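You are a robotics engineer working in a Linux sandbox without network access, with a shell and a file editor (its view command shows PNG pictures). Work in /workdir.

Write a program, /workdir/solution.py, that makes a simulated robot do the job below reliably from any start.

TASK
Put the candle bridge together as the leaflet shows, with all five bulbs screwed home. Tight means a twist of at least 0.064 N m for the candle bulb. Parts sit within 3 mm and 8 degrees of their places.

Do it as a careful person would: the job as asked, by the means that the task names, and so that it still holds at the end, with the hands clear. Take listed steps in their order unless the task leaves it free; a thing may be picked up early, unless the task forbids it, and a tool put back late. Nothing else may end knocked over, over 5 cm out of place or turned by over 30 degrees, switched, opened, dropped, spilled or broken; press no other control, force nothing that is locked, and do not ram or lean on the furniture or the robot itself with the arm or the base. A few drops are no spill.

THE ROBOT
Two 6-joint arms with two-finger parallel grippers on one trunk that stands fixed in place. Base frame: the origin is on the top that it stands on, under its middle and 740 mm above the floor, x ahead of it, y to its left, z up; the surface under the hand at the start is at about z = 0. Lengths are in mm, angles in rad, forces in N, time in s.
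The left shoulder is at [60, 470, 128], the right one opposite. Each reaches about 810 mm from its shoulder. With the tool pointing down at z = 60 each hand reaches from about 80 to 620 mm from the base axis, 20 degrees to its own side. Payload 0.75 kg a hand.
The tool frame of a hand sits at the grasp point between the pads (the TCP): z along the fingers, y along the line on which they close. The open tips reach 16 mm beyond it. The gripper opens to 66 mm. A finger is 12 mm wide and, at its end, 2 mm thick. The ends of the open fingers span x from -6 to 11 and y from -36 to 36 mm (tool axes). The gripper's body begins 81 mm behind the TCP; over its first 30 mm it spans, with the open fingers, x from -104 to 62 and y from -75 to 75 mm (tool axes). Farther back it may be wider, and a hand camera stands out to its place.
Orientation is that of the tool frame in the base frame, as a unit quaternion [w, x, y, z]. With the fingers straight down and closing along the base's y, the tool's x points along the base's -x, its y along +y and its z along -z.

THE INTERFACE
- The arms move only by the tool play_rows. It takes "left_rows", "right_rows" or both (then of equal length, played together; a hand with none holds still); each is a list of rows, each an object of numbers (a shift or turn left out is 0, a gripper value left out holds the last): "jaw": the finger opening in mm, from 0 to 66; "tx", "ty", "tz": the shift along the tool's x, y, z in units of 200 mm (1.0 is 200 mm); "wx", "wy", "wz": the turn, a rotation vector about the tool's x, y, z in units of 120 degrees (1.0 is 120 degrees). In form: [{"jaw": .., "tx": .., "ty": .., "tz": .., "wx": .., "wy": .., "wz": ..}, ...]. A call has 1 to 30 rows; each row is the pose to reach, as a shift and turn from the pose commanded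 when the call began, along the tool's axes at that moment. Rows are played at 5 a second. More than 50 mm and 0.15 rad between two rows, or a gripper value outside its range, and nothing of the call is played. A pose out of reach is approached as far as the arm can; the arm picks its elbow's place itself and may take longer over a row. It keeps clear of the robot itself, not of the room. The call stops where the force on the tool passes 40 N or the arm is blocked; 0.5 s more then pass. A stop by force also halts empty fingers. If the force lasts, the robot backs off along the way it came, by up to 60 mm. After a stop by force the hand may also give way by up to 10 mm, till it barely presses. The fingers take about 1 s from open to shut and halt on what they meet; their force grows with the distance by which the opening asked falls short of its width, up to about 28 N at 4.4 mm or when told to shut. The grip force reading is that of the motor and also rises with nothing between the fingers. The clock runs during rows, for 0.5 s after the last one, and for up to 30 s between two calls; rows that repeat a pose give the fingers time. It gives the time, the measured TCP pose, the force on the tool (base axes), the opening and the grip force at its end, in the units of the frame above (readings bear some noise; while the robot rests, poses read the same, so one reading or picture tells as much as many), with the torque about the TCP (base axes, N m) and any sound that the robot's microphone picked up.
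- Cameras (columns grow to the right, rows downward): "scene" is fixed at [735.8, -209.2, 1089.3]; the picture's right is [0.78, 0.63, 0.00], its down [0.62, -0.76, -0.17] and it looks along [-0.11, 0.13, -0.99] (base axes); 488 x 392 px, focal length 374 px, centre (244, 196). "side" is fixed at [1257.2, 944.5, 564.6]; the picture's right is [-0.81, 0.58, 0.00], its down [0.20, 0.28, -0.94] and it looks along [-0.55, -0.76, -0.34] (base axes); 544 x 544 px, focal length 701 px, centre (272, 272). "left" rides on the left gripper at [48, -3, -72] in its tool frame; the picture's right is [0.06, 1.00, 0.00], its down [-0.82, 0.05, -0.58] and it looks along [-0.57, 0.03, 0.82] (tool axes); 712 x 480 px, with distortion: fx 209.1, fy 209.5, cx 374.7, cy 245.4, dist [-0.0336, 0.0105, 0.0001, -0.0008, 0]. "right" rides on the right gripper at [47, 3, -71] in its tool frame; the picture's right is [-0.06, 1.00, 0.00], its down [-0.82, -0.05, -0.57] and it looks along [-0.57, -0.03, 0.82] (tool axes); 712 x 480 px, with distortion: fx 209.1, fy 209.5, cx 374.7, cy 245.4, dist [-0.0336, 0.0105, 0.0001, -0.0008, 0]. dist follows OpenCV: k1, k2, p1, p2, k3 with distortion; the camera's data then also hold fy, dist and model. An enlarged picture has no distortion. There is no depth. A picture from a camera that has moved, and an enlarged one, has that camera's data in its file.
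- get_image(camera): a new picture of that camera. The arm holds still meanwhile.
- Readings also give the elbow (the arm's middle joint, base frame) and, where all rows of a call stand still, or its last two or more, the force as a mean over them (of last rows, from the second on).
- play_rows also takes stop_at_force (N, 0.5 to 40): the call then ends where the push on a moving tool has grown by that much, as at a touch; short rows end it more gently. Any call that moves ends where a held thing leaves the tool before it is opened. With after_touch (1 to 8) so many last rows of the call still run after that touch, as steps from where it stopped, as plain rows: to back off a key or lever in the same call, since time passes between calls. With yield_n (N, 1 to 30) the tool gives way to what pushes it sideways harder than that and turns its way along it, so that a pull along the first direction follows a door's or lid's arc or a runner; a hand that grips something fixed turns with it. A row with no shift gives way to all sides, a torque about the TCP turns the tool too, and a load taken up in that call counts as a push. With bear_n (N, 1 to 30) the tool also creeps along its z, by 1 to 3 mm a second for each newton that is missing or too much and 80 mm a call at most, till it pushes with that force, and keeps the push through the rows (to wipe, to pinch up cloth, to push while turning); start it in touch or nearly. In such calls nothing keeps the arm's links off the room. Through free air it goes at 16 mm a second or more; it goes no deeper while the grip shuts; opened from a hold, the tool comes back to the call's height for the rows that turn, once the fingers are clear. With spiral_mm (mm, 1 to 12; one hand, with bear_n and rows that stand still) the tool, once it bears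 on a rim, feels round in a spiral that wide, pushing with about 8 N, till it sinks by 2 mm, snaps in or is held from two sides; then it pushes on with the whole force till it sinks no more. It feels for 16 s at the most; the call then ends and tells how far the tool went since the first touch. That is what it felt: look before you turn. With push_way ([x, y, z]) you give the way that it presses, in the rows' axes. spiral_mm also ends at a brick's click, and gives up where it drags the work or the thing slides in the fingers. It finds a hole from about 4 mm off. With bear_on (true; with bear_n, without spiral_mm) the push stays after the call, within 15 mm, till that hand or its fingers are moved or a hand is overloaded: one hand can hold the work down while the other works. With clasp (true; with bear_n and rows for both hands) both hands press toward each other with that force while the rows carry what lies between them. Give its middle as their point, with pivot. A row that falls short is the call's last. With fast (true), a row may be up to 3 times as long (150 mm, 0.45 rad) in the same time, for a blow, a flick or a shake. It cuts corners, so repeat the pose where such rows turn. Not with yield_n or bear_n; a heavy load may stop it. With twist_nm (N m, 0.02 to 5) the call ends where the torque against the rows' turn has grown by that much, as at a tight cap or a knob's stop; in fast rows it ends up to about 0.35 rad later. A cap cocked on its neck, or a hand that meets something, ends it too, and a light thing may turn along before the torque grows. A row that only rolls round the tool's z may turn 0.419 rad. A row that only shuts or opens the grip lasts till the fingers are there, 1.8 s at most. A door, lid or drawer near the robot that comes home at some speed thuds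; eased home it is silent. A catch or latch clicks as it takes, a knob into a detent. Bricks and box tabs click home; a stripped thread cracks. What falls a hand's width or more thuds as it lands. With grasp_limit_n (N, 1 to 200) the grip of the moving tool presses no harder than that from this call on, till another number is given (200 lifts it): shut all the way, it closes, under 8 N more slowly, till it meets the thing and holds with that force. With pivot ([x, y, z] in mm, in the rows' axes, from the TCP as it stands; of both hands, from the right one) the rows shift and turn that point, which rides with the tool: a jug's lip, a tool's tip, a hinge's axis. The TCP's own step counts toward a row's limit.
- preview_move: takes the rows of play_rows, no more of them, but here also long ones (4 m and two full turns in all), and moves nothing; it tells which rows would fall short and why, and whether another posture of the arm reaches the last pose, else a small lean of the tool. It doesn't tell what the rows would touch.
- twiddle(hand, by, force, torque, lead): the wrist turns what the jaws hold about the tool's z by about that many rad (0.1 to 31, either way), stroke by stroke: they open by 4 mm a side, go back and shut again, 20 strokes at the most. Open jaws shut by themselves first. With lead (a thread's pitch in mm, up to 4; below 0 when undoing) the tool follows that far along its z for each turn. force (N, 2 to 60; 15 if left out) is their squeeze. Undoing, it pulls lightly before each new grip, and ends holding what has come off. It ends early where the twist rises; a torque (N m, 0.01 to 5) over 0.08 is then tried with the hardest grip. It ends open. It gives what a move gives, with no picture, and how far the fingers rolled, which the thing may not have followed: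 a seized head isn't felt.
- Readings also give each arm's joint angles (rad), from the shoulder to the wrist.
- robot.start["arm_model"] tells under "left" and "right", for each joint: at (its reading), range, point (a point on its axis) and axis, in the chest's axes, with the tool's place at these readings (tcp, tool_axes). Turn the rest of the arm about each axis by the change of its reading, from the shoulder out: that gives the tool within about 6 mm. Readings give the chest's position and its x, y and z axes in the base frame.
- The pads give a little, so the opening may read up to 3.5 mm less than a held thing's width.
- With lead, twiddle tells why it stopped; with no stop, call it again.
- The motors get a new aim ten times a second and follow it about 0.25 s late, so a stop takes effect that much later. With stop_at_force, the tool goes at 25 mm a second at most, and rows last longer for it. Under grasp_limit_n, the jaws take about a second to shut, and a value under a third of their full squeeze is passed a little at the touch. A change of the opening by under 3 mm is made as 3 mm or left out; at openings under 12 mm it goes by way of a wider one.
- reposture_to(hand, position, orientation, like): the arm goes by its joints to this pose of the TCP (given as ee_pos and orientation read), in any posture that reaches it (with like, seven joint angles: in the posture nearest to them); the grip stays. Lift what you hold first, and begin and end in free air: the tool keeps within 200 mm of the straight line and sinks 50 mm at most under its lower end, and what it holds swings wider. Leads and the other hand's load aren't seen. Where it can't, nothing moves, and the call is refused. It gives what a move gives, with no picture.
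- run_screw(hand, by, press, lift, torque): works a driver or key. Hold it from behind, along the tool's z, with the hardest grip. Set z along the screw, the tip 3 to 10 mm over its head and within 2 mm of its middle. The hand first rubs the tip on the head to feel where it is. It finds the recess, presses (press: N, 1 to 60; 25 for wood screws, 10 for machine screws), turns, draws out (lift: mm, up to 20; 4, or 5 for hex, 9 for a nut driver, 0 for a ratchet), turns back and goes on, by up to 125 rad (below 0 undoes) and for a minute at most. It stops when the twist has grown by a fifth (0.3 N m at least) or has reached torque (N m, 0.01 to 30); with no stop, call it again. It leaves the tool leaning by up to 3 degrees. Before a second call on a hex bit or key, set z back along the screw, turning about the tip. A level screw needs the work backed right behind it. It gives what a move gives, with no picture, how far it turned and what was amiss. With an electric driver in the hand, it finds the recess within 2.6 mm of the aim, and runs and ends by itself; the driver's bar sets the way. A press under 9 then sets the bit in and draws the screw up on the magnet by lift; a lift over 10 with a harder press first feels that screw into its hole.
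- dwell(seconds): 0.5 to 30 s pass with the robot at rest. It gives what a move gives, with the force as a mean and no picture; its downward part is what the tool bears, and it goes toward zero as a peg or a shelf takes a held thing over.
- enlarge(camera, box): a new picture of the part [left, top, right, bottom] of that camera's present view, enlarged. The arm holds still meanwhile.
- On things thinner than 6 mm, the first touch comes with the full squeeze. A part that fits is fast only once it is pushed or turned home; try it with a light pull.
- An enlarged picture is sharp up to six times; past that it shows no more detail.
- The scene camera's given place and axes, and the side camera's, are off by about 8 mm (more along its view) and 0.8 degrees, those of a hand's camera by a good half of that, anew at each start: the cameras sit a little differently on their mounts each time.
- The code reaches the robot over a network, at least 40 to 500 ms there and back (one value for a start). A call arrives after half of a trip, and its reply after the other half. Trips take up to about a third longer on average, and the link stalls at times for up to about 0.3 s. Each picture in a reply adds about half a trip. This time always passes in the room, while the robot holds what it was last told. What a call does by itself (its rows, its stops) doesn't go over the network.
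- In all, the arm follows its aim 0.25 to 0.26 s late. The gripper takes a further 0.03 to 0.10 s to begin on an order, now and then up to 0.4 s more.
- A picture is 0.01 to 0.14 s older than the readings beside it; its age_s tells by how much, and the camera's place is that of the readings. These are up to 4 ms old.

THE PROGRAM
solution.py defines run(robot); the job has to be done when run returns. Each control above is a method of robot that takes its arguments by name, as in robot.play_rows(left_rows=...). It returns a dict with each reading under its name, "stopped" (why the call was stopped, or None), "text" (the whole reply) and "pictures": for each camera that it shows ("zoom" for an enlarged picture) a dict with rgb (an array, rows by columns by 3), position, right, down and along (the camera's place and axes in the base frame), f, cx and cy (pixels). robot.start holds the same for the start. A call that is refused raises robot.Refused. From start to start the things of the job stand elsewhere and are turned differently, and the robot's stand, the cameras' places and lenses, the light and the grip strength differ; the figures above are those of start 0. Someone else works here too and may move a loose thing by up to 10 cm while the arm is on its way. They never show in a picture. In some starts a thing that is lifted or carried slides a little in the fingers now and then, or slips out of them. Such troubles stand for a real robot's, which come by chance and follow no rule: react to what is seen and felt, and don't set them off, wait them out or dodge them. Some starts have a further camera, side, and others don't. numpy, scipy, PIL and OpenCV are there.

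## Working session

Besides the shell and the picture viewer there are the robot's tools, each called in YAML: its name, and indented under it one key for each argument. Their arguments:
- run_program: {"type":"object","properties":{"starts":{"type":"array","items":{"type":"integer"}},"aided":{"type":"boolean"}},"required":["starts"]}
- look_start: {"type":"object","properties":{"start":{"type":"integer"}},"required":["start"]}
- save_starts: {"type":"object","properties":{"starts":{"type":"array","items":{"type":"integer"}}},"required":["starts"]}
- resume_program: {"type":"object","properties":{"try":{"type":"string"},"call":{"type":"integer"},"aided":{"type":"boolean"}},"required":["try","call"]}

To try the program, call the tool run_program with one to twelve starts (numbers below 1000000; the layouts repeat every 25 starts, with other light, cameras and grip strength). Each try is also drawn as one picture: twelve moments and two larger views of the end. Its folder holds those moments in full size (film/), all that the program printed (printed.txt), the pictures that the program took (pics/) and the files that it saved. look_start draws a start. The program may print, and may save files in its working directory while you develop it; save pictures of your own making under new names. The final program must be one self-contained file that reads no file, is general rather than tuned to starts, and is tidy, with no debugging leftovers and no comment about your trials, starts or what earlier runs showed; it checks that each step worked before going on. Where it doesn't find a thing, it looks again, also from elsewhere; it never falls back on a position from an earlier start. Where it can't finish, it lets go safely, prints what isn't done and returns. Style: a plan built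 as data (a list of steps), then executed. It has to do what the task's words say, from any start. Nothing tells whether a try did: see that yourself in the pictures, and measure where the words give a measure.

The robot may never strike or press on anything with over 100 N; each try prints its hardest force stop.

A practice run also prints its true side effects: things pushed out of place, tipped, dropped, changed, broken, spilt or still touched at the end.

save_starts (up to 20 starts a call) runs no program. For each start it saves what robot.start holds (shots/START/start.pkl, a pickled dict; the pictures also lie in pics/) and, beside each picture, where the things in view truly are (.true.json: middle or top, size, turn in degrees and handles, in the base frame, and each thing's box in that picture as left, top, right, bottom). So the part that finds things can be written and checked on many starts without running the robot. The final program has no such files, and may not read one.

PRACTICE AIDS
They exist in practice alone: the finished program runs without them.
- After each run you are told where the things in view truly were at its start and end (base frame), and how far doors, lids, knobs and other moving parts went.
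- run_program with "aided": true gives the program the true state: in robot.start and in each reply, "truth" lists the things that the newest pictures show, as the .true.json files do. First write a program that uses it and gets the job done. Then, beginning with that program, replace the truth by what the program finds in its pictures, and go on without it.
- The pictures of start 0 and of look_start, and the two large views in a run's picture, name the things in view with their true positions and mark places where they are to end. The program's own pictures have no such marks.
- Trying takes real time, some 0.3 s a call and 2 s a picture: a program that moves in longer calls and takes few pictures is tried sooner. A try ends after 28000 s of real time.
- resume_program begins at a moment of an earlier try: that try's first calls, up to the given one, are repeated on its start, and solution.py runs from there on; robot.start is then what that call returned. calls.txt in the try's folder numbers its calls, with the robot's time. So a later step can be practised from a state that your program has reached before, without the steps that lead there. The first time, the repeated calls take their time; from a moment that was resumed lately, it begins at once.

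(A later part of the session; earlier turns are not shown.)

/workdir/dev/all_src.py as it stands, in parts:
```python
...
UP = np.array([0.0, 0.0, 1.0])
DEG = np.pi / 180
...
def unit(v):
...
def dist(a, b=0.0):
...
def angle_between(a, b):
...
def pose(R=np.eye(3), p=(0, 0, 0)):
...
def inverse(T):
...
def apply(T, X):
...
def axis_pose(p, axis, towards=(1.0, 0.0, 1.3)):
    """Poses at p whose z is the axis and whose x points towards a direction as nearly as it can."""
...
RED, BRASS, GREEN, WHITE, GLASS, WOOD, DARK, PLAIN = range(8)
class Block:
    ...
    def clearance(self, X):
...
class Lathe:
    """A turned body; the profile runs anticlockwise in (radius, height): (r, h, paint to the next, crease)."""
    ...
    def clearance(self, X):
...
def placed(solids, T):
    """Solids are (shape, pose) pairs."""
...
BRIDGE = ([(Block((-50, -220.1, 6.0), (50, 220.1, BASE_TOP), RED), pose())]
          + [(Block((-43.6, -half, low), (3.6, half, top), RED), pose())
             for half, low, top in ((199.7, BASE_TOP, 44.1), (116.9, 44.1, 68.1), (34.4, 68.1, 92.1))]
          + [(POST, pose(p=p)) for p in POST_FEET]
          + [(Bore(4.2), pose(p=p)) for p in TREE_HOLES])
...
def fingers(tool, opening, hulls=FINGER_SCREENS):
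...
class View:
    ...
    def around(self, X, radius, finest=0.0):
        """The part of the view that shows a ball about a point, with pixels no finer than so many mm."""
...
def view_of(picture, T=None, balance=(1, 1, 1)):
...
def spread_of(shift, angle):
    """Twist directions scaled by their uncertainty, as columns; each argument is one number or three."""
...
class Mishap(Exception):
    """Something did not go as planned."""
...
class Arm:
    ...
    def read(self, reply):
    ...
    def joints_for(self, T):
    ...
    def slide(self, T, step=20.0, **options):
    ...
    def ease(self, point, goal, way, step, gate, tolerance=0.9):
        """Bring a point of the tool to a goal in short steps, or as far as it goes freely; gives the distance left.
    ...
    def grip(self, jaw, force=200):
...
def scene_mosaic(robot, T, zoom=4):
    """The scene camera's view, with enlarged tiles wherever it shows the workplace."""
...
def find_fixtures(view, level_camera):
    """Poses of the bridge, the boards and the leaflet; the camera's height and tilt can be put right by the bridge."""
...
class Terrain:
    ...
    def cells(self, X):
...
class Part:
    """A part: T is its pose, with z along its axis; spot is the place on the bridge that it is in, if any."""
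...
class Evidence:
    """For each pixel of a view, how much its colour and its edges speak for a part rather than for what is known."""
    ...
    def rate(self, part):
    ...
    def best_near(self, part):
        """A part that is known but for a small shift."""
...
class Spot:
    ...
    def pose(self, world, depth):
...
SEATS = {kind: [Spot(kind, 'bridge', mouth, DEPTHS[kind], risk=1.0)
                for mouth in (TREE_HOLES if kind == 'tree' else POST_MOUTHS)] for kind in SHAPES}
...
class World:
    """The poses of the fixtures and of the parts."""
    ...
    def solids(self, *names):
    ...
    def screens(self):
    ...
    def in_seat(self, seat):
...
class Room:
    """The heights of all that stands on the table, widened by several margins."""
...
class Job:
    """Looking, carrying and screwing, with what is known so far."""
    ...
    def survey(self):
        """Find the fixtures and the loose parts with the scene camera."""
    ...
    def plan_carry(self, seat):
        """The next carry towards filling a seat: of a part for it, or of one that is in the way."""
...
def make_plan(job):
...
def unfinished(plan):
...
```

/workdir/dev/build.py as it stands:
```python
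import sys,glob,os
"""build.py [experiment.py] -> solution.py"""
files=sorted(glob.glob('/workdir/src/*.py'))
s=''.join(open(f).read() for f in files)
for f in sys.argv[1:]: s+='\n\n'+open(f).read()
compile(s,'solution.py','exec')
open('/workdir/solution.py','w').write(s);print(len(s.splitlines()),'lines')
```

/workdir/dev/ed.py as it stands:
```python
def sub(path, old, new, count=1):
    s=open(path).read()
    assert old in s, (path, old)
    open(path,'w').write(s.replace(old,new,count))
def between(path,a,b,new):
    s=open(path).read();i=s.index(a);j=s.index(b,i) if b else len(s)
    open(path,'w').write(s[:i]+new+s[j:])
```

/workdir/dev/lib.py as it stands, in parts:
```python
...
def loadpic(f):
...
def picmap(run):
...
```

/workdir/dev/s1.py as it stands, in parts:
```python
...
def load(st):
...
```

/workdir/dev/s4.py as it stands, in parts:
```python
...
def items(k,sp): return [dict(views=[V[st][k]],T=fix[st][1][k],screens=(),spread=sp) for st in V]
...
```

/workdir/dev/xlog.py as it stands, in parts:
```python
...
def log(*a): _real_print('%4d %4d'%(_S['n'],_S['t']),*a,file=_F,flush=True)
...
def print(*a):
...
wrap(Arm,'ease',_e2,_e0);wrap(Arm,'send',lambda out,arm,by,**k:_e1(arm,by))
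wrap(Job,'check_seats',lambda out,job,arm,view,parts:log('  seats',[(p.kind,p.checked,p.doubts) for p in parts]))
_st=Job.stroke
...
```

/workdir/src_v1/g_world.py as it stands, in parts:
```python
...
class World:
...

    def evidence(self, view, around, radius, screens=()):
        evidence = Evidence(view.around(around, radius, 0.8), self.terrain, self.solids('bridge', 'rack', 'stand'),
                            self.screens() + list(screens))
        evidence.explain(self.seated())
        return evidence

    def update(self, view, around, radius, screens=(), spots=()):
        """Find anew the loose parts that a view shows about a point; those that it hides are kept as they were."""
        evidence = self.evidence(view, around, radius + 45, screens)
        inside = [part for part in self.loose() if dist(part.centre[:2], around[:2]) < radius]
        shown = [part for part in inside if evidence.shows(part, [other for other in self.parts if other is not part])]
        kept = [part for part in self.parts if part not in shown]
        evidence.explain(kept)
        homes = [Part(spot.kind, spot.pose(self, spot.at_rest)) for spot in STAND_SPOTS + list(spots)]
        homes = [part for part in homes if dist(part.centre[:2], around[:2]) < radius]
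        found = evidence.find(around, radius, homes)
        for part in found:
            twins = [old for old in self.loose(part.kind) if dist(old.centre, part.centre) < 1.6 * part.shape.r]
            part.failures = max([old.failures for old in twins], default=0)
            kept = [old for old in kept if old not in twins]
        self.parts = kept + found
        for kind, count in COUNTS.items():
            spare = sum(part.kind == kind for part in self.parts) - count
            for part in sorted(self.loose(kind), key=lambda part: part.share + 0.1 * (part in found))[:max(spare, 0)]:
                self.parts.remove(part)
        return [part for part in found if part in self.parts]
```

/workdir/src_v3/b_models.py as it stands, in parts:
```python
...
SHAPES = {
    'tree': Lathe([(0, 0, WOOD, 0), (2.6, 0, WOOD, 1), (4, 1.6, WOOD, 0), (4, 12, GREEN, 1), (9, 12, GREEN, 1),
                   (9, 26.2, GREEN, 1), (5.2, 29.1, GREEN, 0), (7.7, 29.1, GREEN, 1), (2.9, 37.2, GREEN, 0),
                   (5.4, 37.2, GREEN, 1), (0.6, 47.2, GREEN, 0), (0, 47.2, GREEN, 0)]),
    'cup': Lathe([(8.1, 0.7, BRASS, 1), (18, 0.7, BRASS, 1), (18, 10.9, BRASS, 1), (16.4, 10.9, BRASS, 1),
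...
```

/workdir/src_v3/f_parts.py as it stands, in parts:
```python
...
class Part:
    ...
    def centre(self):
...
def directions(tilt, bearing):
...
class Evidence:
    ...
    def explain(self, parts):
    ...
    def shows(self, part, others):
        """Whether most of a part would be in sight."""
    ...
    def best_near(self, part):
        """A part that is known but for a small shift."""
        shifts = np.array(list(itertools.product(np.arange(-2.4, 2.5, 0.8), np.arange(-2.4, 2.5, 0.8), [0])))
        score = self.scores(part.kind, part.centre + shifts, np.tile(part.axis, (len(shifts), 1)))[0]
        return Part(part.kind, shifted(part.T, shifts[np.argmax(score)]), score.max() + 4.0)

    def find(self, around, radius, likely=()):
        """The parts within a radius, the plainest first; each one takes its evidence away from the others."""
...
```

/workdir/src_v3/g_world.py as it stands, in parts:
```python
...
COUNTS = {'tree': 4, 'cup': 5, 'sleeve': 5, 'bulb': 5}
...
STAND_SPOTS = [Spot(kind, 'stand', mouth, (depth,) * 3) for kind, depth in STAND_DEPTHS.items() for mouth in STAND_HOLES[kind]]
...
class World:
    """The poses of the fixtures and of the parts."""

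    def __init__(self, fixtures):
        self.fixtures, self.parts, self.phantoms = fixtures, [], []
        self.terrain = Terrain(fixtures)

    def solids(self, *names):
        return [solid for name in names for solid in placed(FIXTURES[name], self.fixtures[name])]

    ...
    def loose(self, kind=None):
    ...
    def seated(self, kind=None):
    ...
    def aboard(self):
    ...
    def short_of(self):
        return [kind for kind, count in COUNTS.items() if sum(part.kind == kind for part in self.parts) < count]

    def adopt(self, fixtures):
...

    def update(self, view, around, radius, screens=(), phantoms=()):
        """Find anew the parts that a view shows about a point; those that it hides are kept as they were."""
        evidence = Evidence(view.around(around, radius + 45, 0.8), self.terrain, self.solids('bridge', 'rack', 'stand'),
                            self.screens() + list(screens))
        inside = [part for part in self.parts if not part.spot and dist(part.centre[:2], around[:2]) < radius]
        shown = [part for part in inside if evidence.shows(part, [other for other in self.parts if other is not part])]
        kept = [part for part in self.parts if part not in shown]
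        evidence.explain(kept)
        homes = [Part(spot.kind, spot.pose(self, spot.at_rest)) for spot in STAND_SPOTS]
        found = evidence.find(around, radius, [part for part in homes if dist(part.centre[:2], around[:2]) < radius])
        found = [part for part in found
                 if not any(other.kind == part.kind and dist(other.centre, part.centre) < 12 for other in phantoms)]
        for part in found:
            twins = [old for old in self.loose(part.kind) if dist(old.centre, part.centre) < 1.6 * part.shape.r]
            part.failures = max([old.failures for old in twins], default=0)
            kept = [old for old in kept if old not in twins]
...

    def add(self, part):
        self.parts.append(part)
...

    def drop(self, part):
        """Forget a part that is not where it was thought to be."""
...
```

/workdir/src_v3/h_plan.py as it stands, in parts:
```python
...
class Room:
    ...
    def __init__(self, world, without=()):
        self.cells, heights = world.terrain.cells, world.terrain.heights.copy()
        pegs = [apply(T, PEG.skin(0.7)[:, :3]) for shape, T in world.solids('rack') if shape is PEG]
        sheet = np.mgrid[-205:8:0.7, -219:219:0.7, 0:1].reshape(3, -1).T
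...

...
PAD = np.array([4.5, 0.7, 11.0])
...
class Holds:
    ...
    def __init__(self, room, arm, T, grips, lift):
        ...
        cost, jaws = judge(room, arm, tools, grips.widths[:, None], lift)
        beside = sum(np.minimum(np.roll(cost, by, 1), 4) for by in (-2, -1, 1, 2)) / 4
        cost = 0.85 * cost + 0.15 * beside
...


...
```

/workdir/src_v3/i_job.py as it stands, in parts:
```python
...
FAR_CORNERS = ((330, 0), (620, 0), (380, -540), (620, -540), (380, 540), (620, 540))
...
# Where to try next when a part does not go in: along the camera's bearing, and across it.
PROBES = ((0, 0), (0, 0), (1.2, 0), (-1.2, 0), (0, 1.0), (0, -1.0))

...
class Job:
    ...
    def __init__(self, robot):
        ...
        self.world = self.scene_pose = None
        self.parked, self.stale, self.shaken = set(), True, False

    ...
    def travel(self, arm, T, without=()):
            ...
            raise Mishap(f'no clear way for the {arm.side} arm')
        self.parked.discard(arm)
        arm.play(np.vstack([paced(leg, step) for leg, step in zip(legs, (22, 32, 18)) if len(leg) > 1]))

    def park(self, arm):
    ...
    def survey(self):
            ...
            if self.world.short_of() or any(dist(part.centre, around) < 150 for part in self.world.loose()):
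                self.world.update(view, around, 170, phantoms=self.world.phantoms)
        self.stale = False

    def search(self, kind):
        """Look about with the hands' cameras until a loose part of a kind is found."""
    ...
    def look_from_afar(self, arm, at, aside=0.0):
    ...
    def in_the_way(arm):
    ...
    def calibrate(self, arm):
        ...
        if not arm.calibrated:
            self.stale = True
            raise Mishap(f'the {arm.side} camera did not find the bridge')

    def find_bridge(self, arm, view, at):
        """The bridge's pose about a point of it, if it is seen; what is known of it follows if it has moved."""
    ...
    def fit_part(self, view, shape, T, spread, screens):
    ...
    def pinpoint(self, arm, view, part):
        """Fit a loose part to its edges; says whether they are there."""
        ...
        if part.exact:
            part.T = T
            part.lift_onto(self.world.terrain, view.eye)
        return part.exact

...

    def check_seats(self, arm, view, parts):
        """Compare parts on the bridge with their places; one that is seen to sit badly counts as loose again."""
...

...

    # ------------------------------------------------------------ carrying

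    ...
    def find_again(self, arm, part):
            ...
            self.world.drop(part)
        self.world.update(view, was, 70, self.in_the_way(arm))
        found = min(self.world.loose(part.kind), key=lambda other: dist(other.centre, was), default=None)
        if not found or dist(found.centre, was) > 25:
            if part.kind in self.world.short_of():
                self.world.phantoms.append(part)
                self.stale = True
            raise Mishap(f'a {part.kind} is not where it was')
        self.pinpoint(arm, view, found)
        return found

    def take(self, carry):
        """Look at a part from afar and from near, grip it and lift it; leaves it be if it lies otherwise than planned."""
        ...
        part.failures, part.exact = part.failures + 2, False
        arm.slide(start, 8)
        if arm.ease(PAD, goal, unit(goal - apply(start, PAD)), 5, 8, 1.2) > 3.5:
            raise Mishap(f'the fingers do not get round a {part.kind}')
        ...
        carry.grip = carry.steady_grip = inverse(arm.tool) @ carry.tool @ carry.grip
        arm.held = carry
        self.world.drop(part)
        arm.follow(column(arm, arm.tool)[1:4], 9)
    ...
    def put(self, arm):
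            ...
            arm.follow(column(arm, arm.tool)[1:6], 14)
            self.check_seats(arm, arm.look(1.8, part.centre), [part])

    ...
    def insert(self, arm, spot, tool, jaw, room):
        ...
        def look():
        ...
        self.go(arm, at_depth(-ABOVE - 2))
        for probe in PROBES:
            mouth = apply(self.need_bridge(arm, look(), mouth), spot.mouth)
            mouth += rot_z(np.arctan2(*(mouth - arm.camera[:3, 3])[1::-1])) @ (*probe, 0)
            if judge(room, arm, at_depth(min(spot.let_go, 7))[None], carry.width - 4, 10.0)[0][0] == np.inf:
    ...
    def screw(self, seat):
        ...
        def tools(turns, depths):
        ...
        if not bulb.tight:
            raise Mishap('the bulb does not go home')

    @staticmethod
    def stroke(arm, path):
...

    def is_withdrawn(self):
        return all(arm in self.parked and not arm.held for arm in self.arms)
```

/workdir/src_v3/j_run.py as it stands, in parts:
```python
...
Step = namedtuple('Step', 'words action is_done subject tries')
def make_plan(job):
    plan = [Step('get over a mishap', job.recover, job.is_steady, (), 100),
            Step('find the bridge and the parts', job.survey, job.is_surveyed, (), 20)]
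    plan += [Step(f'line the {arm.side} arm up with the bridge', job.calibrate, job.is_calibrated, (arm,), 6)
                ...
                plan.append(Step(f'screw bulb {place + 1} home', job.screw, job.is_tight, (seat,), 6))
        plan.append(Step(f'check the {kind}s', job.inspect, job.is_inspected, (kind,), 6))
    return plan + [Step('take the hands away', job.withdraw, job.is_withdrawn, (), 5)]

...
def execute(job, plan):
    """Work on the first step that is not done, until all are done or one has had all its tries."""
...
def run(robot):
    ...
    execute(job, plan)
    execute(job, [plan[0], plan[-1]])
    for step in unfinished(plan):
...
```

```bash
cd /workdir/src; python3 - <<'E'
exec(open('../dev/ed.py').read())
sub('b_models.py','''    'tree': Lathe([(0, 0, WOOD, 0), (2.6, 0, WOOD, 1), (4, 1.6, WOOD, 0), (4, 12, GREEN, 1), (9, 12, GREEN, 1),
                   (9, 26.2, GREEN, 1), (5.2, 29.1, GREEN, 0), (7.7, 29.1, GREEN, 1), (2.9, 37.2, GREEN, 0),
                   (5.4, 37.2, GREEN, 1), (0.6, 47.2, GREEN, 0), (0, 47.2, GREEN, 0)]),''','''    'tree': Lathe([(0, 0, WOOD, 0), (2.6, 0, WOOD, 1), (4, 1.6, WOOD, 0), (4, 12, GREEN, 1), (8.9, 12, GREEN, 1),
                   (8.9, 25.85, GREEN, 1), (5.15, 28.65, GREEN, 0), (7.6, 28.65, GREEN, 1), (2.85, 36.55, GREEN, 0),
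                   (5.35, 36.55, GREEN, 1), (0.6, 46.3, GREEN, 0), (0, 46.3, GREEN, 0)]),''')
E
cd ../dev; cat > g2.py <<'E'
from lib import *
import re,glob
class Replay:
    def __init__(s,P,n): s.P,s.n=P,n
    def get_image(s,camera): s.n+=1;return {'pictures':{'scene':loadpic(s.P[s.n-1])}}
    def enlarge(s,camera,box): s.n+=1;return {'pictures':{'zoom':loadpic(s.P[s.n-1])}}
if __name__=='__main__':
  ims=[]
  for d in sorted(glob.glob('../runs/%s_start*'%sys.argv[1])):
    run=d.split('/')[-1];P=picmap(run);ns=[int(l.split()[0]) for l in open(d+'/calls.txt') if 'get_image' in l];T=None
    for n in ns:
        view=scene_mosaic(Replay(P,n),T);fx=find_fixtures(view,T is None);T=view.T;w=World(fx)
        ev=Evidence(view.around(fx['bridge'][:3,3],260,0.8),w.terrain,w.solids('bridge','rack','stand'),w.screens())
        o=[]
        for k in SEATS:
            for s in SEATS[k]:
                p=ev.best_near(Part(k,s.pose(w,9.7 if k=='bulb' else s.at_rest)));sc,most=ev.rate(p);o.append('%5.2f'%(sc/(most+3)))
            o.append('|')
        print(run[4:],n,' '.join(o),flush=True)
E
python3 g2.py 031
```

```text
start0 3 -0.44 -0.49 -0.49 -0.49 | -0.53 -0.50 -0.54 -0.51 -0.47 | -0.48 -0.45 -0.44 -0.45 -0.43 | -0.37 -0.37 -0.39 -0.38 -0.42 |
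start0 273  0.44  0.47  0.39 -0.49 | -0.52 -0.53 -0.51 -0.51 -0.49 | -0.47 -0.44 -0.44 -0.41 -0.42 | -0.36 -0.37 -0.37 -0.38 -0.42 |
start0 699  0.44  0.44  0.36  0.39 |  0.33  0.31  0.31  0.23  0.18 | -0.43  0.36  0.34  0.46  0.27 | -0.36 -0.17 -0.21 -0.22 -0.28 |
start10 3 -0.49 -0.52 -0.52 -0.52 | -0.53 -0.54 -0.52 -0.54 -0.53 | -0.44 -0.46 -0.46 -0.47 -0.44 | -0.39 -0.38 -0.38 -0.40 -0.41 |
start10 640  0.40  0.49  0.46  0.49 |  0.33  0.15  0.17  0.15  0.20 | -0.38  0.23  0.31  0.33  0.40 | -0.40 -0.23 -0.23 -0.19 -0.27 |
start11 3 -0.45 -0.50 -0.50 -0.50 | -0.53 -0.53 -0.54 -0.51 -0.49 | -0.47 -0.46 -0.45 -0.44 -0.43 | -0.39 -0.38 -0.37 -0.40 -0.40 |
start11 361  0.45  0.39  0.44  0.36 | -0.52 -0.54 -0.52 -0.50  0.34 | -0.48 -0.45 -0.44 -0.42 -0.36 | -0.39 -0.37 -0.37 -0.39 -0.43 |
start11 690  0.47  0.45  0.40  0.40 |  0.26  0.17  0.21  0.11  0.22 | -0.39  0.33  0.32  0.28  0.32 | -0.38 -0.20 -0.17 -0.23 -0.29 |
start11 1258  0.46  0.39  0.42  0.38 |  0.17  0.20  0.24  0.10  0.15 |  0.03  0.07  0.03  0.12  0.37 |  0.34  0.34  0.38  0.43 -0.28 |
start2 3 -0.45 -0.49 -0.50 -0.49 | -0.55 -0.54 -0.54 -0.53 -0.52 | -0.45 -0.47 -0.49 -0.46 -0.45 | -0.36 -0.34 -0.36 -0.39 -0.39 |
start4 3 -0.43 -0.49 -0.49 -0.50 | -0.55 -0.52 -0.53 -0.51 -0.49 | -0.43 -0.47 -0.47 -0.45 -0.43 | -0.33 -0.35 -0.39 -0.39 -0.40 |
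start4 272  0.43  0.41  0.39  0.42 | -0.54 -0.53 -0.53 -0.53 -0.49 | -0.46 -0.49 -0.48 -0.46 -0.46 | -0.34 -0.35 -0.38 -0.39 -0.39 |
start4 585  0.43  0.42  0.38  0.39 |  0.31  0.31  0.36  0.20  0.20 | -0.42 -0.41 -0.43  0.36  0.40 | -0.38 -0.38 -0.40 -0.22 -0.22 |
start5 3 -0.48 -0.50 -0.52 -0.51 | -0.51 -0.53 -0.52 -0.53 -0.53 | -0.46 -0.46 -0.46 -0.46 -0.45 | -0.41 -0.38 -0.39 -0.40 -0.43 |
start5 775  0.43  0.52  0.48  0.44 |  0.21  0.21  0.15  0.09  0.15 | -0.37  0.23  0.37  0.37  0.35 | -0.41 -0.25 -0.22 -0.28 -0.26 |
start5 1304  0.41  0.50  0.48  0.46 |  0.11  0.27  0.23  0.22  0.13 |  0.07  0.03  0.05  0.05  0.36 |  0.39  0.41  0.50  0.50 -0.28 |
start6 3 -0.49 -0.51 -0.52 -0.51 | -0.51 -0.53 -0.54 -0.52 -0.53 | -0.46 -0.46 -0.45 -0.48 -0.47 | -0.40 -0.40 -0.41 -0.41 -0.39 |
start7 3 -0.44 -0.50 -0.52 -0.48 | -0.55 -0.52 -0.52 -0.50 -0.52 | -0.47 -0.45 -0.45 -0.40 -0.44 | -0.37 -0.37 -0.41 -0.41 -0.42 |
start7 643  0.47  0.38  0.38  0.44 |  0.29  0.30  0.30  0.22  0.27 | -0.40 -0.39 -0.37 -0.33 -0.39 | -0.39 -0.38 -0.41 -0.42 -0.43 |
start8 3 -0.45 -0.51 -0.51 -0.48 | -0.52 -0.54 -0.56 -0.51 -0.51 | -0.44 -0.46 -0.47 -0.46 -0.44 | -0.36 -0.35 -0.38 -0.35 -0.38 |
start8 446  0.42  0.51  0.43  0.44 | -0.51 -0.53 -0.52 -0.52  0.37 | -0.45 -0.48 -0.45 -0.43 -0.41 | -0.37 -0.35 -0.38 -0.36 -0.38 |
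start8 549  0.42  0.52  0.44  0.42 | -0.52 -0.53 -0.54  0.40  0.41 | -0.46 -0.47 -0.45 -0.41 -0.40 | -0.36 -0.36 -0.38 -0.34 -0.38 |
start8 640  0.41  0.51  0.42  0.43 | -0.51  0.34  0.33  0.42  0.37 | -0.45 -0.41 -0.42 -0.41 -0.40 | -0.37 -0.38 -0.39 -0.34 -0.38 |
start9 3 -0.47 -0.51 -0.51 -0.51 | -0.53 -0.53 -0.53 -0.55 -0.52 | -0.48 -0.44 -0.45 -0.44 -0.45 | -0.43 -0.41 -0.41 -0.39 -0.38 |
start9 793  0.38  0.29  0.34  0.49 |  0.35  0.18  0.17  0.21  0.25 | -0.39  0.32  0.35  0.31  0.38 | -0.45 -0.21 -0.22 -0.20 -0.11 |
```

```bash
cd /workdir/src; python3 - <<'E'
exec(open('../dev/ed.py').read())
# --- world
sub('g_world.py','''        return [kind for kind, count in COUNTS.items() if sum(part.kind == kind for part in self.parts) < count]
''','''        return [kind for kind, count in COUNTS.items() if len(self.trusted(kind)) < count]

    def trusted(self, kind):
        return [part for part in self.parts if part.kind == kind and (part.seated or not part.doubts)]

    def is_covered(self, part):
        return any(other.spot.mouth[1] == part.spot.mouth[1] and other.centre[2] > part.centre[2] for other in self.seated())
''')
between('g_world.py','    def update(self','    def add(self','''    def evidence(self, view, around, radius, screens=()):
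        return Evidence(view.around(around, radius + 45, 0.8), self.terrain, self.solids('bridge', 'rack', 'stand'),
                        self.screens() + list(screens))

    def update(self, view, around, radius, screens=(), phantoms=()):
        """Find anew the parts that a view shows about a point; one that should be there and is not found is doubted."""
        def inside(part):
            return not part.spot and dist(part.centre[:2], around[:2]) < radius

        evidence = self.evidence(view, around, radius, screens)
        shown = [part for part in self.parts
                 if inside(part) and evidence.shows(part, [other for other in self.parts if other is not part])]
        evidence.explain([part for part in self.parts if part not in shown])
        likely = [Part(spot.kind, spot.pose(self, spot.at_rest), 4.0) for spot in STAND_SPOTS]
        likely += [Part(part.kind, part.T, 0.5) for part in shown]
        found = [part for part in evidence.find(around, radius, filter(inside, likely))
                 if not any(other.kind == part.kind and dist(other.centre, part.centre) < 12 for other in phantoms)]
        for part in shown:
            part.doubts += 1
        for part, old in itertools.product(found, self.loose()):
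            if (old.kind == part.kind or old in shown) and dist(old.centre, part.centre) < 1.6 * min(part.shape.r, old.shape.r):
                part.failures = max(part.failures, old.failures)
                self.drop(old)
        self.parts += found
        for kind, count in COUNTS.items():
            ranked = sorted(self.trusted(kind), key=lambda part: 9 * part.seated + part.share + 0.1 * (part in found))
            for part in ranked[:-count]:
                self.drop(part)
        return [part for part in found if part in self.parts]

    def review(self, view):
        """With a view of the whole table: forget doubted parts that are not needed, and doubt seated ones that are not seen."""
        self.parts = [part for part in self.parts if part in self.trusted(part.kind) or part.kind in self.short_of()]
        evidence = self.evidence(view, self.fixtures['bridge'][:3, 3], 215) if self.seated() else None
        for part in self.seated():
            score, most = evidence.rate(evidence.best_near(part))
            part.checked &= score > -0.1 * (most + 3)

''')
sub('f_parts.py','score.max() + 4.0)','score.max() + part.score)')
sub('f_parts.py','"""A part that is known but for a small shift."""','"""A part that is known but for a small shift; its score so far tells how likely it is."""')
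# --- job
sub('i_job.py','''                self.world.update(view, around, 170, phantoms=self.world.phantoms)
        self.stale = False
''','''                self.world.update(view, around, 170, phantoms=self.world.phantoms)
        self.world.review(view)
        self.stale, self.reviewed = False, True
''')
sub('i_job.py','self.parked, self.stale, self.shaken = set(), True, False','self.parked, self.stale, self.shaken, self.reviewed = set(), True, False, False')
sub('i_job.py','''        self.parked.discard(arm)
''','''        self.parked.discard(arm)
        self.reviewed = False
''')
sub('i_job.py','''            part.T = T
            part.lift_onto''','''            part.T, part.doubts = T, 0
            part.lift_onto''')
between('i_job.py','    def check_seats(self','    # ------------------------------------------------------------ carrying','''    def check_seats(self, arm, part):
        """Look at a part on the bridge, and compare it and all others in plain sight with their places."""
        view = arm.look(1.8, part.centre)
        bridge = self.find_bridge(arm, view, part.centre)
        for seen in self.world.aboard() if bridge is not None else ():
            others = [other.solid for other in self.world.parts if other is not seen]
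            change = bridge @ inverse(self.world.fixtures['bridge'])
            due, screens = change @ seen.T, self.in_the_way(arm) + others + placed(BRIDGE, bridge)
            T, fit = self.fit_part(view, seen.shape, due, spread_of((0.8, 0.8, 1.2), 0.025), screens)
            if fit.count >= (25 if seen is part else 40):
                seen.checked = fit.found > 0.45 and dist(T[:3, 3], due[:3, 3]) < 2.8 and angle_between(T[:3, 2], UP) < 7 * DEG
                seen.doubts = 0 if seen.checked else seen.doubts + 1
                if not seen.seated and fit.found > 0.45:
                    seen.T, seen.exact, seen.doubts = inverse(change) @ T, True, 0

    def inspect(self, kind):
        """Look from up to four sides at each seated part of a kind that is in doubt; one that is amiss is sought anew."""
        for aside, part in itertools.product((0.0, 1.6, -1.6, 3.1), self.world.seated(kind)):
            at = part.centre + (0.6 * part.shape.r + 5) * directions(np.pi / 2, np.pi + aside)
            arm = self.arms[int(part.centre[1] < 0)]
            if not part.checked and self.look_from_afar(arm, at, aside):
                self.check_seats(arm, part)
        for part in self.world.seated(kind):
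            if not part.checked and part.doubts >= 2:
                if self.world.is_covered(part):
                    print(f'A {kind} does not seem to sit well, and other parts are on top of it.')
                else:
                    self.world.drop(part)
                    self.stale = True
            part.checked = True

''')
sub('i_job.py','self.check_seats(arm, arm.look(1.8, part.centre), [part])','self.check_seats(arm, part)')
between('i_job.py','''        found = min(self.world.loose(part.kind)''','    def take(self','''        found = min(self.world.loose(part.kind), key=lambda other: dist(other.centre, was), default=None)
        if found and dist(found.centre, was) < 25 and (self.pinpoint(arm, view, found) or not found.doubts):
            return found
        self.world.drop(part)
        if part.kind in self.world.short_of():
            self.world.phantoms.append(part)
            self.stale = True
        raise Mishap(f'a {part.kind} is not where it was')

''')
sub('i_job.py','''        arm.slide(start, 8)
        if arm.ease''','''        self.stale = True
        arm.slide(start, 8)
        if arm.ease''')
sub('i_job.py','''        arm.held = carry
        self.world.drop(part)''','''        arm.held, self.stale = carry, False
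        self.world.drop(part)''')
sub('i_job.py','PROBES = ((0, 0), (0, 0), (1.2, 0), (-1.2, 0), (0, 1.0), (0, -1.0))','PROBES = np.array([(0, 0, 0), (0, 0, 0), (1.4, 0, 0), (-1.4, 0, 0), (0, 1.1, 0), (0, -1.1, 0)])')
sub('i_job.py','for probe in PROBES:','for probe in PROBES * np.sqrt(carry.failures):')
sub('i_job.py','@ (*probe, 0)','@ probe')
sub('i_job.py','''            raise Mishap('the bulb does not go home')
''','''            raise Mishap('the bulb does not go home')
        return self.check_seats(arm, bulb)
''')
sub('i_job.py','''    def is_withdrawn(self):''','''    def is_reviewed(self):
        return self.reviewed

    def is_withdrawn(self):''')
sub('j_run.py',"job.is_inspected, (kind,), 6))","job.is_inspected, (kind,), 20))")
sub('j_run.py',"job.is_surveyed, (), 20)]","job.is_surveyed, (), 40)]")
sub('j_run.py','''    return plan + [Step('take the hands away', job.withdraw, job.is_withdrawn, (), 5)]''','''    return plan + [Step('take the hands away', job.withdraw, job.is_withdrawn, (), 10),
                   Step('look the finished bridge over', job.survey, job.is_reviewed, (), 4)]''')
sub('j_run.py','''    execute(job, [plan[0], plan[-1]])''','''    execute(job, [step for step in plan if step.action in (job.recover, job.withdraw)])''')
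E
grep -n "checked" i_job.py
```

```text
226:                seen.checked = fit.found > 0.45 and dist(T[:3, 3], due[:3, 3]) < 2.8 and angle_between(T[:3, 2], UP) < 7 * DEG
227:                seen.doubts = 0 if seen.checked else seen.doubts + 1
236:            if not part.checked and self.look_from_afar(arm, at, aside):
239:            if not part.checked and part.doubts >= 2:
245:            part.checked = True
451:            bulb.checked = False
460:        if bulb.doubts and not bulb.checked:
482:                    bulb.tight = bulb.checked = True
527:        return all(self.is_filled(seat) and self.world.in_seat(seat).checked for seat in SEATS[kind])
```

```bash
cd /workdir/src; python3 - <<'E'
exec(open('../dev/ed.py').read())
sub('g_world.py','''            if (old.kind == part.kind or old in shown) and dist(old.centre, part.centre) < 1.6 * min(part.shape.r, old.shape.r):
''','''            same = old.kind == part.kind and dist(old.centre, part.centre) < 1.6 * old.shape.r
            if same or old in shown and clearance([part.solid], old.centre) < old.shape.r - 1:
''')
sub('g_world.py','''        self.parts += found
''','''        self.parts = [part for part in self.parts if part.spot or part.doubts < 3] + found
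''')
between('i_job.py','''        self.world.update(view, was, 70, self.in_the_way(arm))
        found = min(''','''        if part.kind in self.world.short_of():''','''        seen = [other for other in self.world.update(view, was, 70, self.in_the_way(arm))
                if other.kind == part.kind and dist(other.centre, was) < 25]
        found = min(seen, key=lambda other: dist(other.centre, was), default=part)
        if seen:
            self.world.drop(part)
        if found in self.world.parts and (self.pinpoint(arm, view, found) or not found.doubts):
            return found
        self.world.drop(part)
''')
sub('g_world.py','''        self.fixtures, self.parts, self.phantoms = fixtures, [], []
''','''        self.fixtures, self.parts, self.phantoms, self.snags = fixtures, [], [], []
''')
sub('g_world.py','''    """The poses of the fixtures and of the parts."""''','''    """The poses of the fixtures and the parts; phantoms were not there on a closer look, snags are grips that failed."""''')
sub('h_plan.py','''        self.cells, heights = world.terrain.cells, world.terrain.heights.copy()
''','''        self.cells, heights, self.snags = world.terrain.cells, world.terrain.heights.copy(), world.snags
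''')
sub('h_plan.py','''        beside = sum(''','''        for snag in room.snags:
            near = np.linalg.norm(tools[..., :3, 3] - snag[:3, 3], axis=-1) < 15
            cost += near * ((tools[..., :3, :3] * snag[:3, :3]).sum((-2, -1)) > 1 + 2 * np.cos(25 * DEG))
        beside = sum(''')
sub('i_job.py','''        self.stale = True
        arm.slide(start, 8)
        if arm.ease(PAD, goal, unit(goal - apply(start, PAD)), 5, 8, 1.2) > 3.5:
            raise Mishap(f'the fingers do not get round a {part.kind}')
        opening = arm.grip(0, carry.squeeze)
        if not -5 < opening - carry.width < 1.5:
            raise Mishap(f'the grip on a {part.kind} reads {opening} mm')
''','''        try:
            arm.slide(start, 8)
            if arm.ease(PAD, goal, unit(goal - apply(start, PAD)), 5, 8, 1.2) > 3.5:
                raise Mishap(f'the fingers do not get round a {part.kind}')
            if not -5 < arm.grip(0, carry.squeeze) - carry.width < 1.5:
                raise Mishap(f'the grip on a {part.kind} reads {arm.opening} mm')
        except Mishap:
            self.world.snags.append(carry.tool)
            self.stale = True
            raise
''')
sub('i_job.py',"arm.held, self.stale = carry, False","arm.held = carry")
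E
cd ../dev; grep -n "check_seats" xlog.py; sed -i "s/lambda out,job,arm,view,parts:log('  seats',\[(p.kind,p.checked,p.doubts) for p in parts\]))/lambda out,job,arm,part:log('  seats',part.checked,[(p.kind,int(p.spot.mouth[1]),p.doubts) for p in job.world.aboard() if p.doubts]))/" xlog.py
cat > u2.py <<'E'
"""replay hand updates with the known parts as they were before"""
from lib import *
import glob,re
from g2 import Replay
for d in sorted(glob.glob('../runs/031_start*'))[int(sys.argv[1])::2]:
    run=d.split('/')[-1];P=picmap(run);V=pickle.load(open(d+'/views.pkl','rb'))
    view=scene_mosaic(Replay(P,3),None);fx=find_fixtures(view,True);w=World(fx)
    for name in('rack','stand'): w.update(view,fx[name][:3,3]-(40,0,0),250)
    for x,y in FAR_CORNERS:
        a=np.array([x,y,0.])
        if w.short_of() or any(dist(p.centre,a)<150 for p in w.loose()): w.update(view,a,170)
    w.review(view);first=list(w.parts);print(run,[len(w.trusted(k)) for k in COUNTS],len(w.parts),end=' ')
    takes=[(int(l.split()[0]),l.split()[4],np.array([float(x) for x in re.search(r'\[(.*?)\]',l).group(1).split()])) for l in open(d+'/log.txt') if 'TAKE' in l]
    for v in V:
        if v['tag']!='update': continue
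        t=[t for t in takes if t[0]<v['n']][-1]
        w.parts=[Part(p.kind,p.T) for p in first if not any(tt[0]<t[0] and tt[1]==p.kind and dist(tt[2],p.centre)<15 and dist(tt[2],t[2])>15 for tt in takes)]
        hv=view_of(loadpic(P[v['n']]),v['T'],v['balance']);tool=v['T']@inverse(next(x for x in V if x['tag']=='bridge')['T'])@next(x for x in V if x['tag']=='bridge')['tool']
        old=list(w.parts);f=w.update(hv,t[2],70,fingers(tool,66))
        g=[(p.kind,int(dist(p.centre,t[2]))) for p in w.parts if p.doubts]
        new=[(p.kind,round(float(p.share),2),np.int_(p.centre).tolist()) for p in f if not any(o.kind==p.kind and dist(o.centre,p.centre)<10 for o in old) and dist(p.centre,t[2])>10]
        if g or new: print('\n   ',v['n'],t[1],'ghosts',g,'new',new,end='')
    print(flush=True)
E
(python3 u2.py 0 > a.txt & python3 u2.py 1 > b.txt; wait); cat a.txt b.txt
```

```text
67:wrap(Job,'check_seats',lambda out,job,arm,view,parts:log('  seats',[(p.kind,p.checked,p.doubts) for p in parts]))
031_start0 [4, 5, 5, 5] 19 
031_start11 [4, 5, 5, 5] 19 
    1300 bulb ghosts [] new [('bulb', 0.8, [459, 471, 9])]
031_start4 [4, 5, 5, 5] 19 
    324 cup ghosts [] new [('cup', 0.48, [536, -376, 17])]
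    362 cup ghosts [('sleeve', 58)] new []
    446 cup ghosts [('cup', 0)] new [('cup', 0.58, [571, -446, 18]), ('sleeve', 0.55, [585, -321, 10])]
    599 sleeve ghosts [] new [('sleeve', 0.82, [398, -358, 17])]
031_start6 [4, 5, 5, 5] 19 
031_start8 [4, 5, 5, 5] 19 
    547 cup ghosts [('cup', 0)] new [('cup', 0.47, [505, -306, 17]), ('cup', 0.43, [473, -361, 17]), ('sleeve', 0.32, [377, -296, 22])]
    563 cup ghosts [] new [('cup', 0.62, [505, -307, 17])]
    654 cup ghosts [('cup', 0)] new []
    660 cup ghosts [('cup', 0)] new [('sleeve', 0.68, [507, -234, 23])]
    662 cup ghosts [('cup', 0)] new []
    734 sleeve ghosts [] new [('tree', 0.34, [480, -37, 44])]
031_start10 [4, 5, 5, 5] 19 
    442 cup ghosts [('cup', 0)] new [('cup', 0.52, [587, -332, 17])]
    484 sleeve ghosts [] new [('sleeve', 0.65, [537, -421, 41])]
    521 sleeve ghosts [] new [('sleeve', 0.66, [395, -273, 29])]
    817 bulb ghosts [] new [('bulb', 0.3, [557, 447, 9])]
031_start2 [4, 5, 5, 5] 19 
    549 cup ghosts [] new [('cup', 0.61, [499, -438, 17])]
031_start5 [4, 5, 5, 5] 19 
    423 cup ghosts [('sleeve', 54)] new []
    427 cup ghosts [('sleeve', 72)] new []
    435 cup ghosts [] new [('cup', 0.57, [508, -311, 17])]
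    437 cup ghosts [('sleeve', 55)] new [('cup', 0.38, [572, -310, 17]), ('sleeve', 0.25, [452, -290, 22])]
    481 cup ghosts [] new [('cup', 0.46, [508, -310, 17])]
    522 cup ghosts [] new [('cup', 0.56, [508, -312, 17]), ('sleeve', 0.59, [507, -345, 22])]
    562 cup ghosts [] new [('sleeve', 0.84, [507, -345, 22])]
    690 sleeve ghosts [] new [('sleeve', 0.94, [451, -309, 24])]
    773 sleeve ghosts [('sleeve', 0)] new []
031_start7 [4, 5, 5, 5] 19 
    657 sleeve ghosts [] new [('sleeve', 0.62, [615, -491, 41])]
031_start9 [4, 5, 5, 5] 19 
```

```bash
cd /workdir/src; python3 - <<'E'
exec(open('../dev/ed.py').read())
between('g_world.py','''        evidence = self.evidence(view, around, radius, screens)
        shown''','''        self.parts = [part for part in self.parts if part.spot or''','''        def rivals(part):
            return [old for old in self.loose() if old.kind == part.kind and dist(old.centre, part.centre) < 1.6 * old.shape.r
                    or old in shown and clearance([part.solid], old.centre) < old.shape.r - 1]

        evidence = self.evidence(view, around, radius, screens)
        shown = [part for part in self.parts
                 if inside(part) and evidence.shows(part, [other for other in self.parts if other is not part])]
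        evidence.explain([part for part in self.parts if part not in shown])
        likely = [Part(spot.kind, spot.pose(self, spot.at_rest), 4.0) for spot in STAND_SPOTS]
        likely += [Part(part.kind, part.T, 0.5) for part in shown]
        found = [part for part in evidence.find(around, radius, filter(inside, likely))
                 if not any(other.kind == part.kind and dist(other.centre, part.centre) < 12 for other in phantoms)
                 and not any(old.share > 2 * part.share and not old.doubts for old in rivals(part))]
        for part in shown:
            part.doubts += 1
        for part in found:
            for old in rivals(part):
                part.failures = max(part.failures, old.failures)
                self.drop(old)
''')
E
sed -n 70,125p g_world.py; grep -n "share" *.py | grep -v "^c_\|^e_"
```

```text
        for part in self.aboard():
            part.T = self.fixtures['bridge'] @ back @ part.T
        self.terrain = Terrain(self.fixtures)

    def is_free(self, spot):
        T = spot.pose(self, spot.at_rest)
        centre, r = apply(T, SHAPES[spot.kind].centre), SHAPES[spot.kind].r
        others = self.parts if spot.kind == 'tree' else self.loose()
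        return not self.in_seat(spot) and clearance([part.solid for part in others], centre) > r + 1

    def evidence(self, view, around, radius, screens=()):
        return Evidence(view.around(around, radius + 45, 0.8), self.terrain, self.solids('bridge', 'rack', 'stand'),
                        self.screens() + list(screens))

    def update(self, view, around, radius, screens=(), phantoms=()):
        """Find anew the parts that a view shows about a point; one that should be there and is not found is doubted."""
        def inside(part):
            return not part.spot and dist(part.centre[:2], around[:2]) < radius

        def rivals(part):
            return [old for old in self.loose() if old.kind == part.kind and dist(old.centre, part.centre) < 1.6 * old.shape.r
                    or old in shown and clearance([part.solid], old.centre) < old.shape.r - 1]

        evidence = self.evidence(view, around, radius, screens)
        shown = [part for part in self.parts
                 if inside(part) and evidence.shows(part, [other for other in self.parts if other is not part])]
        evidence.explain([part for part in self.parts if part not in shown])
        likely = [Part(spot.kind, spot.pose(self, spot.at_rest), 4.0) for spot in STAND_SPOTS]
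        likely += [Part(part.kind, part.T, 0.5) for part in shown]
        found = [part for part in evidence.find(around, radius, filter(inside, likely))
                 if not any(other.kind == part.kind and dist(other.centre, part.centre) < 12 for other in phantoms)
                 and not any(old.share > 2 * part.share and not old.doubts for old in rivals(part))]
        for part in shown:
            part.doubts += 1
        for part in found:
            for old in rivals(part):
                part.failures = max(part.failures, old.failures)
                self.drop(old)
        self.parts = [part for part in self.parts if part.spot or part.doubts < 3] + found
        for kind, count in COUNTS.items():
            ranked = sorted(self.trusted(kind), key=lambda part: 9 * part.seated + part.share + 0.1 * (part in found))
            for part in ranked[:-count]:
                self.drop(part)
        return [part for part in found if part in self.parts]

    def review(self, view):
        """With a view of the whole table: forget doubted parts that are not needed, and doubt seated ones that are not seen."""
        self.parts = [part for part in self.parts if part in self.trusted(part.kind) or part.kind in self.short_of()]
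        evidence = self.evidence(view, self.fixtures['bridge'][:3, 3], 215) if self.seated() else None
        for part in self.seated():
            score, most = evidence.rate(evidence.best_near(part))
            part.checked &= score > -0.1 * (most + 3)

    def add(self, part):
        self.parts.append(part)
        self.phantoms = [other for other in self.phantoms if dist(other.centre, part.centre) > 30]
f_parts.py:107:        self.share, self.spot, self.failures, self.doubts = 1.0, None, 0, 0
f_parts.py:327:                best.share = best.score / most[best]
f_parts.py:328:                if best.score < 4 or best.share < 0.2:
g_world.py:101:                 and not any(old.share > 2 * part.share and not old.doubts for old in rivals(part))]
g_world.py:110:            ranked = sorted(self.trusted(kind), key=lambda part: 9 * part.seated + part.share + 0.1 * (part in found))
```

```bash
cd /workdir/src; python3 - <<'E'
exec(open('../dev/ed.py').read())
sub('f_parts.py','self.doubts = 1.0, None, 0, 0','self.doubts = 0.6, None, 0, 0')
sub('g_world.py','9 * part.seated + part.share','9 * bool(part.spot) + part.share')
E
cd ../dev; cat t1.py | head -50; python3 -c "
import pickle
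W=pickle.load(open('worlds.pkl','rb'));print(type(W),len(W));k=list(W)[0] if isinstance(W,dict) else 0;print(W[k])" | head -20
```

```text
from lib import *
np.set_printoptions(precision=0,suppress=True,linewidth=200)
V=pickle.load(open('../runs/031_start10/views.pkl','rb'))
for v in V:
    if v['tag']=='bridge' and 1100<v['n']<1126:
        top=apply(v['pose'],(31,125,np.float64(56)));l=apply(inverse(v['tool']),top)
        print(v['n'],'tool',v['tool'][:3,3],'z',v['tool'][:3,2]*100,'tree top in tool',l,'mid',apply(inverse(v['tool']),top-20*UP))
<class 'dict'> 24
({'bridge': array([[1.00000000e+00, 6.30849213e-21, 0.00000000e+00, 4.60000000e+02],
       [6.30849213e-21, 1.00000000e+00, 0.00000000e+00, 0.00000000e+00],
       [0.00000000e+00, 0.00000000e+00, 1.00000000e+00, 0.00000000e+00],
       [0.00000000e+00, 0.00000000e+00, 0.00000000e+00, 1.00000000e+00]]), 'rack': array([[ 9.99999861e-01, -5.27422952e-04,  0.00000000e+00,
         5.15166544e+02],
       [ 5.27422952e-04,  9.99999861e-01,  0.00000000e+00,
        -3.34433215e+02],
       [ 0.00000000e+00,  0.00000000e+00,  1.00000000e+00,
         0.00000000e+00],
       [ 0.00000000e+00,  0.00000000e+00,  0.00000000e+00,
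         1.00000000e+00]]), 'stand': array([[ 9.99541977e-01,  3.02627748e-02,  0.00000000e+00,
         5.30335203e+02],
       [-3.02627748e-02,  9.99541977e-01,  0.00000000e+00,
         3.30368638e+02],
       [ 0.00000000e+00,  0.00000000e+00,  1.00000000e+00,
         0.00000000e+00],
       [ 0.00000000e+00,  0.00000000e+00,  0.00000000e+00,
         1.00000000e+00]]), 'leaflet': array([[ 9.99651682e-01,  2.63915722e-02,  0.00000000e+00,
         2.54474886e+02],
```

```bash
cd /workdir/dev; cat > w1.py <<'E'
from lib import *
import types
W=pickle.load(open('worlds.pkl','rb'))
start=pickle.load(open('../shots/0/start.pkl','rb'))
rob=types.SimpleNamespace(start=start,Refused=RuntimeError)
def gname(G):
    if abs(G[1,2])>.7: return 'ends'
    return 'h%d/%d'%(apply(inverse(G),PAD)[2]+.5,round(np.degrees(np.arctan2(-G[0,2],-G[2,2]))))
rng=np.random.default_rng(int(sys.argv[1]))
keys=list(W)
for it in range(int(sys.argv[2])):
    key=keys[rng.integers(len(keys))];job=Job(rob);w=job.world=World(dict(W[key][0]));seat=SEATS['tree'][rng.integers(4)]
    for k in SEATS:
        for s in SEATS[k]:
            if s is not seat: p=Part(k,s.pose(w,9.7 if k=='bulb' else s.at_rest));p.spot=s;p.seated=True;w.add(p)
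    R=Room(w)
    while True:
        a=rng.uniform(0,7);c=seat.pose(w,0)[:3,3]*(1,1,0)+rng.uniform(40,100)*np.array([np.cos(a),np.sin(a),0]);ax=directions(np.pi/2,rng.uniform(0,7))
        if all(R.maps[3].take(R.cells(c+ax*t))==0 for t in(-23,0,23)): break
    w.add(Part('tree',axis_pose(c+8.9*UP-ax*23,ax)));o=[];t0=time.process_time()
    for hop in range(5):
        carry=job.plan_carry(seat)
        if not carry: o.append('NONE');break
        o.append('%s %s>%s %.1f'%(carry.arm.side[0],gname(carry.grip),carry.spot.fixture or np.int_(carry.spot.mouth[:2]).tolist(),carry.cost))
        if carry.spot is seat: break
        w.drop(carry.part);w.add(Part('tree',carry.spot.pose(w,0)))
    print(key,np.int_(w.fixtures['bridge'][:2,3]),seat.mouth[1],np.int_(apply(inverse(w.fixtures['bridge']),c)[:2]),' | '.join(o),'%.1fs'%(time.process_time()-t0),flush=True)
E
(python3 w1.py 0 14 > a.txt & python3 w1.py 1 14 > b.txt; wait); cat a.txt b.txt
```

```text
20 [460   0] 42.0 [109 -10] NONE 3.6s
23 [ 452 -100] 42.0 [122  42] NONE 2.4s
18 [456  -8] 42.0 [86 99] l h20/-110>[443, 473] 9.8 | l h24/55>bridge 3.6 1.8s
6 [460   0] 42.0 [126  36] l h24/-55>bridge 5.1 0.3s
16 [482  -6] 42.0 [88 60] l h20/90>[436, 490] 14.2 | l h20/55>bridge 4.0 1.6s
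20 [460   0] -42.0 [88 10] NONE 3.1s
9 [450  -8] -42.0 [ 95 -13] r ends>[443, -506] 11.3 | r h24/55>bridge 3.6 2.0s
22 [447  -8] 42.0 [110  97] l h24/-78>[460, 513] 10.1 | l h24/55>bridge 3.4 1.8s
20 [460   0] 125.0 [ 76 136] l h24/-90>[476, 506] 10.1 | l h20/65>bridge 3.0 1.6s
23 [ 452 -100] 125.0 [113 177] l h20/-90>[460, 466] 11.3 | l h24/55>bridge 3.3 1.3s
12 [460   0] 125.0 [120 120] l h20/-65>[443, 473] 9.5 | l h20/65>bridge 3.0 1.5s
7 [ 457 -106] -125.0 [ 103 -186] r h24/65>bridge 3.7 0.3s
10 [410 -50] 42.0 [96  1] r h20/110>[436, -560] 11.3 | r h24/55>bridge 4.0 1.5s
15 [441   0] -42.0 [115 -13] r ends>[443, -506] 10.3 | r h24/55>bridge 3.4 1.7s
11 [387 -62] 42.0 [67 95] l h26/60>[436, 490] 12.1 | l h20/55>bridge 3.7 2.7s
12 [460   0] -42.0 [112  11] NONE 3.3s
7 [ 457 -106] 42.0 [100  59] NONE 3.6s
8 [460   0] -125.0 [ 100 -167] r h20/65>bridge 5.6 0.4s
20 [460   0] -125.0 [ 118 -151] r h24/110>[443, -473] 9.1 | r h20/65>bridge 3.0 1.8s
7 [ 457 -106] -42.0 [ 96 -45] r h20/-78>[342, -66] 12.2 | r h24/-55>bridge 5.8 2.0s
21 [457  -2] -125.0 [ 110 -131] r h20/-110>[476, -473] 9.5 | r h20/65>bridge 3.0 1.8s
16 [482  -6] 125.0 [ 60 220] l ends>[443, 473] 11.0 | l h20/65>bridge 3.0 2.2s
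3 [429   8] -42.0 [ 81 -19] r h23/70>[436, -490] 12.7 | r h20/55>bridge 3.9 2.4s
4 [432 -86] 42.0 [107   9] NONE 4.1s
6 [460   0] -42.0 [  93 -100] r h24/65>bridge 5.5 0.4s
8 [460   0] 125.0 [75 68] l h20/55>bridge 5.3 0.4s
2 [464 -81] 125.0 [ 86 188] l h24/55>bridge 3.6 0.3s
22 [447  -8] -42.0 [100  -6] r h24/45>bridge 5.8 0.3s
```

```bash
cd /workdir/dev; cat > u3.py <<'E'
from lib import *
import types
from g2 import Replay
run='031_start11';P=picmap(run);V=pickle.load(open('../runs/%s/views.pkl'%run,'rb'))
start=pickle.load(open('../shots/11/start.pkl','rb'))
rob=Replay(P,3);rob.start=start;rob.Refused=RuntimeError
job=Job(rob);job.parked=set(job.arms);job.survey();w=job.world;print([len(w.loose(k)) for k in COUNTS]);w.parts=[]
for k in SEATS:
    for s in SEATS[k]:
        p=Part(k,s.pose(w,9.7 if k=='bulb' else s.at_rest));p.spot=s;p.seated=p.checked=True;w.add(p)
rob.n=1258;job.survey();print([(p.kind,p.spot.mouth[1],bool(p.checked),w.is_covered(p)) for p in w.seated() if not p.checked or p.spot.mouth[1]==0],w.loose())
b=[v for v in V if v['tag']=='check_seats'][-1];bb=[v for v in V if v['tag']=='bridge' and v['n']==b['n']][-1];arm=job.arms[0]
arm.q=arm.joints_for(bb['tool']);arm.opening=bb['opening'];arm.look=lambda *a:view_of(loadpic(P[b['n']]),b['T'],b['balance'])
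t=time.process_time();job.check_seats(arm,w.in_seat(SEATS['bulb'][4]));print(time.process_time()-t,[(p.kind,p.spot.mouth[1],p.checked,p.doubts) for p in w.seated() if p.doubts or not p.checked])
print([s.words for s in unfinished(make_plan(job))])
E
python3 u3.py; python3 build.py xlog.py
```

```text
[4, 5, 5, 5]
[('cup', np.float64(0.0), True, True), ('sleeve', np.float64(0.0), True, True), ('bulb', np.float64(0.0), True, False), ('bulb', np.float64(165.0), False, False)] []
0.5850838320000005 [('bulb', np.float64(165.0), False, 1)]
['line the left arm up with the bridge', 'line the right arm up with the bridge', 'screw bulb 1 home', 'screw bulb 2 home', 'screw bulb 3 home', 'screw bulb 4 home', 'screw bulb 5 home', 'check the bulbs']
2499 lines
```

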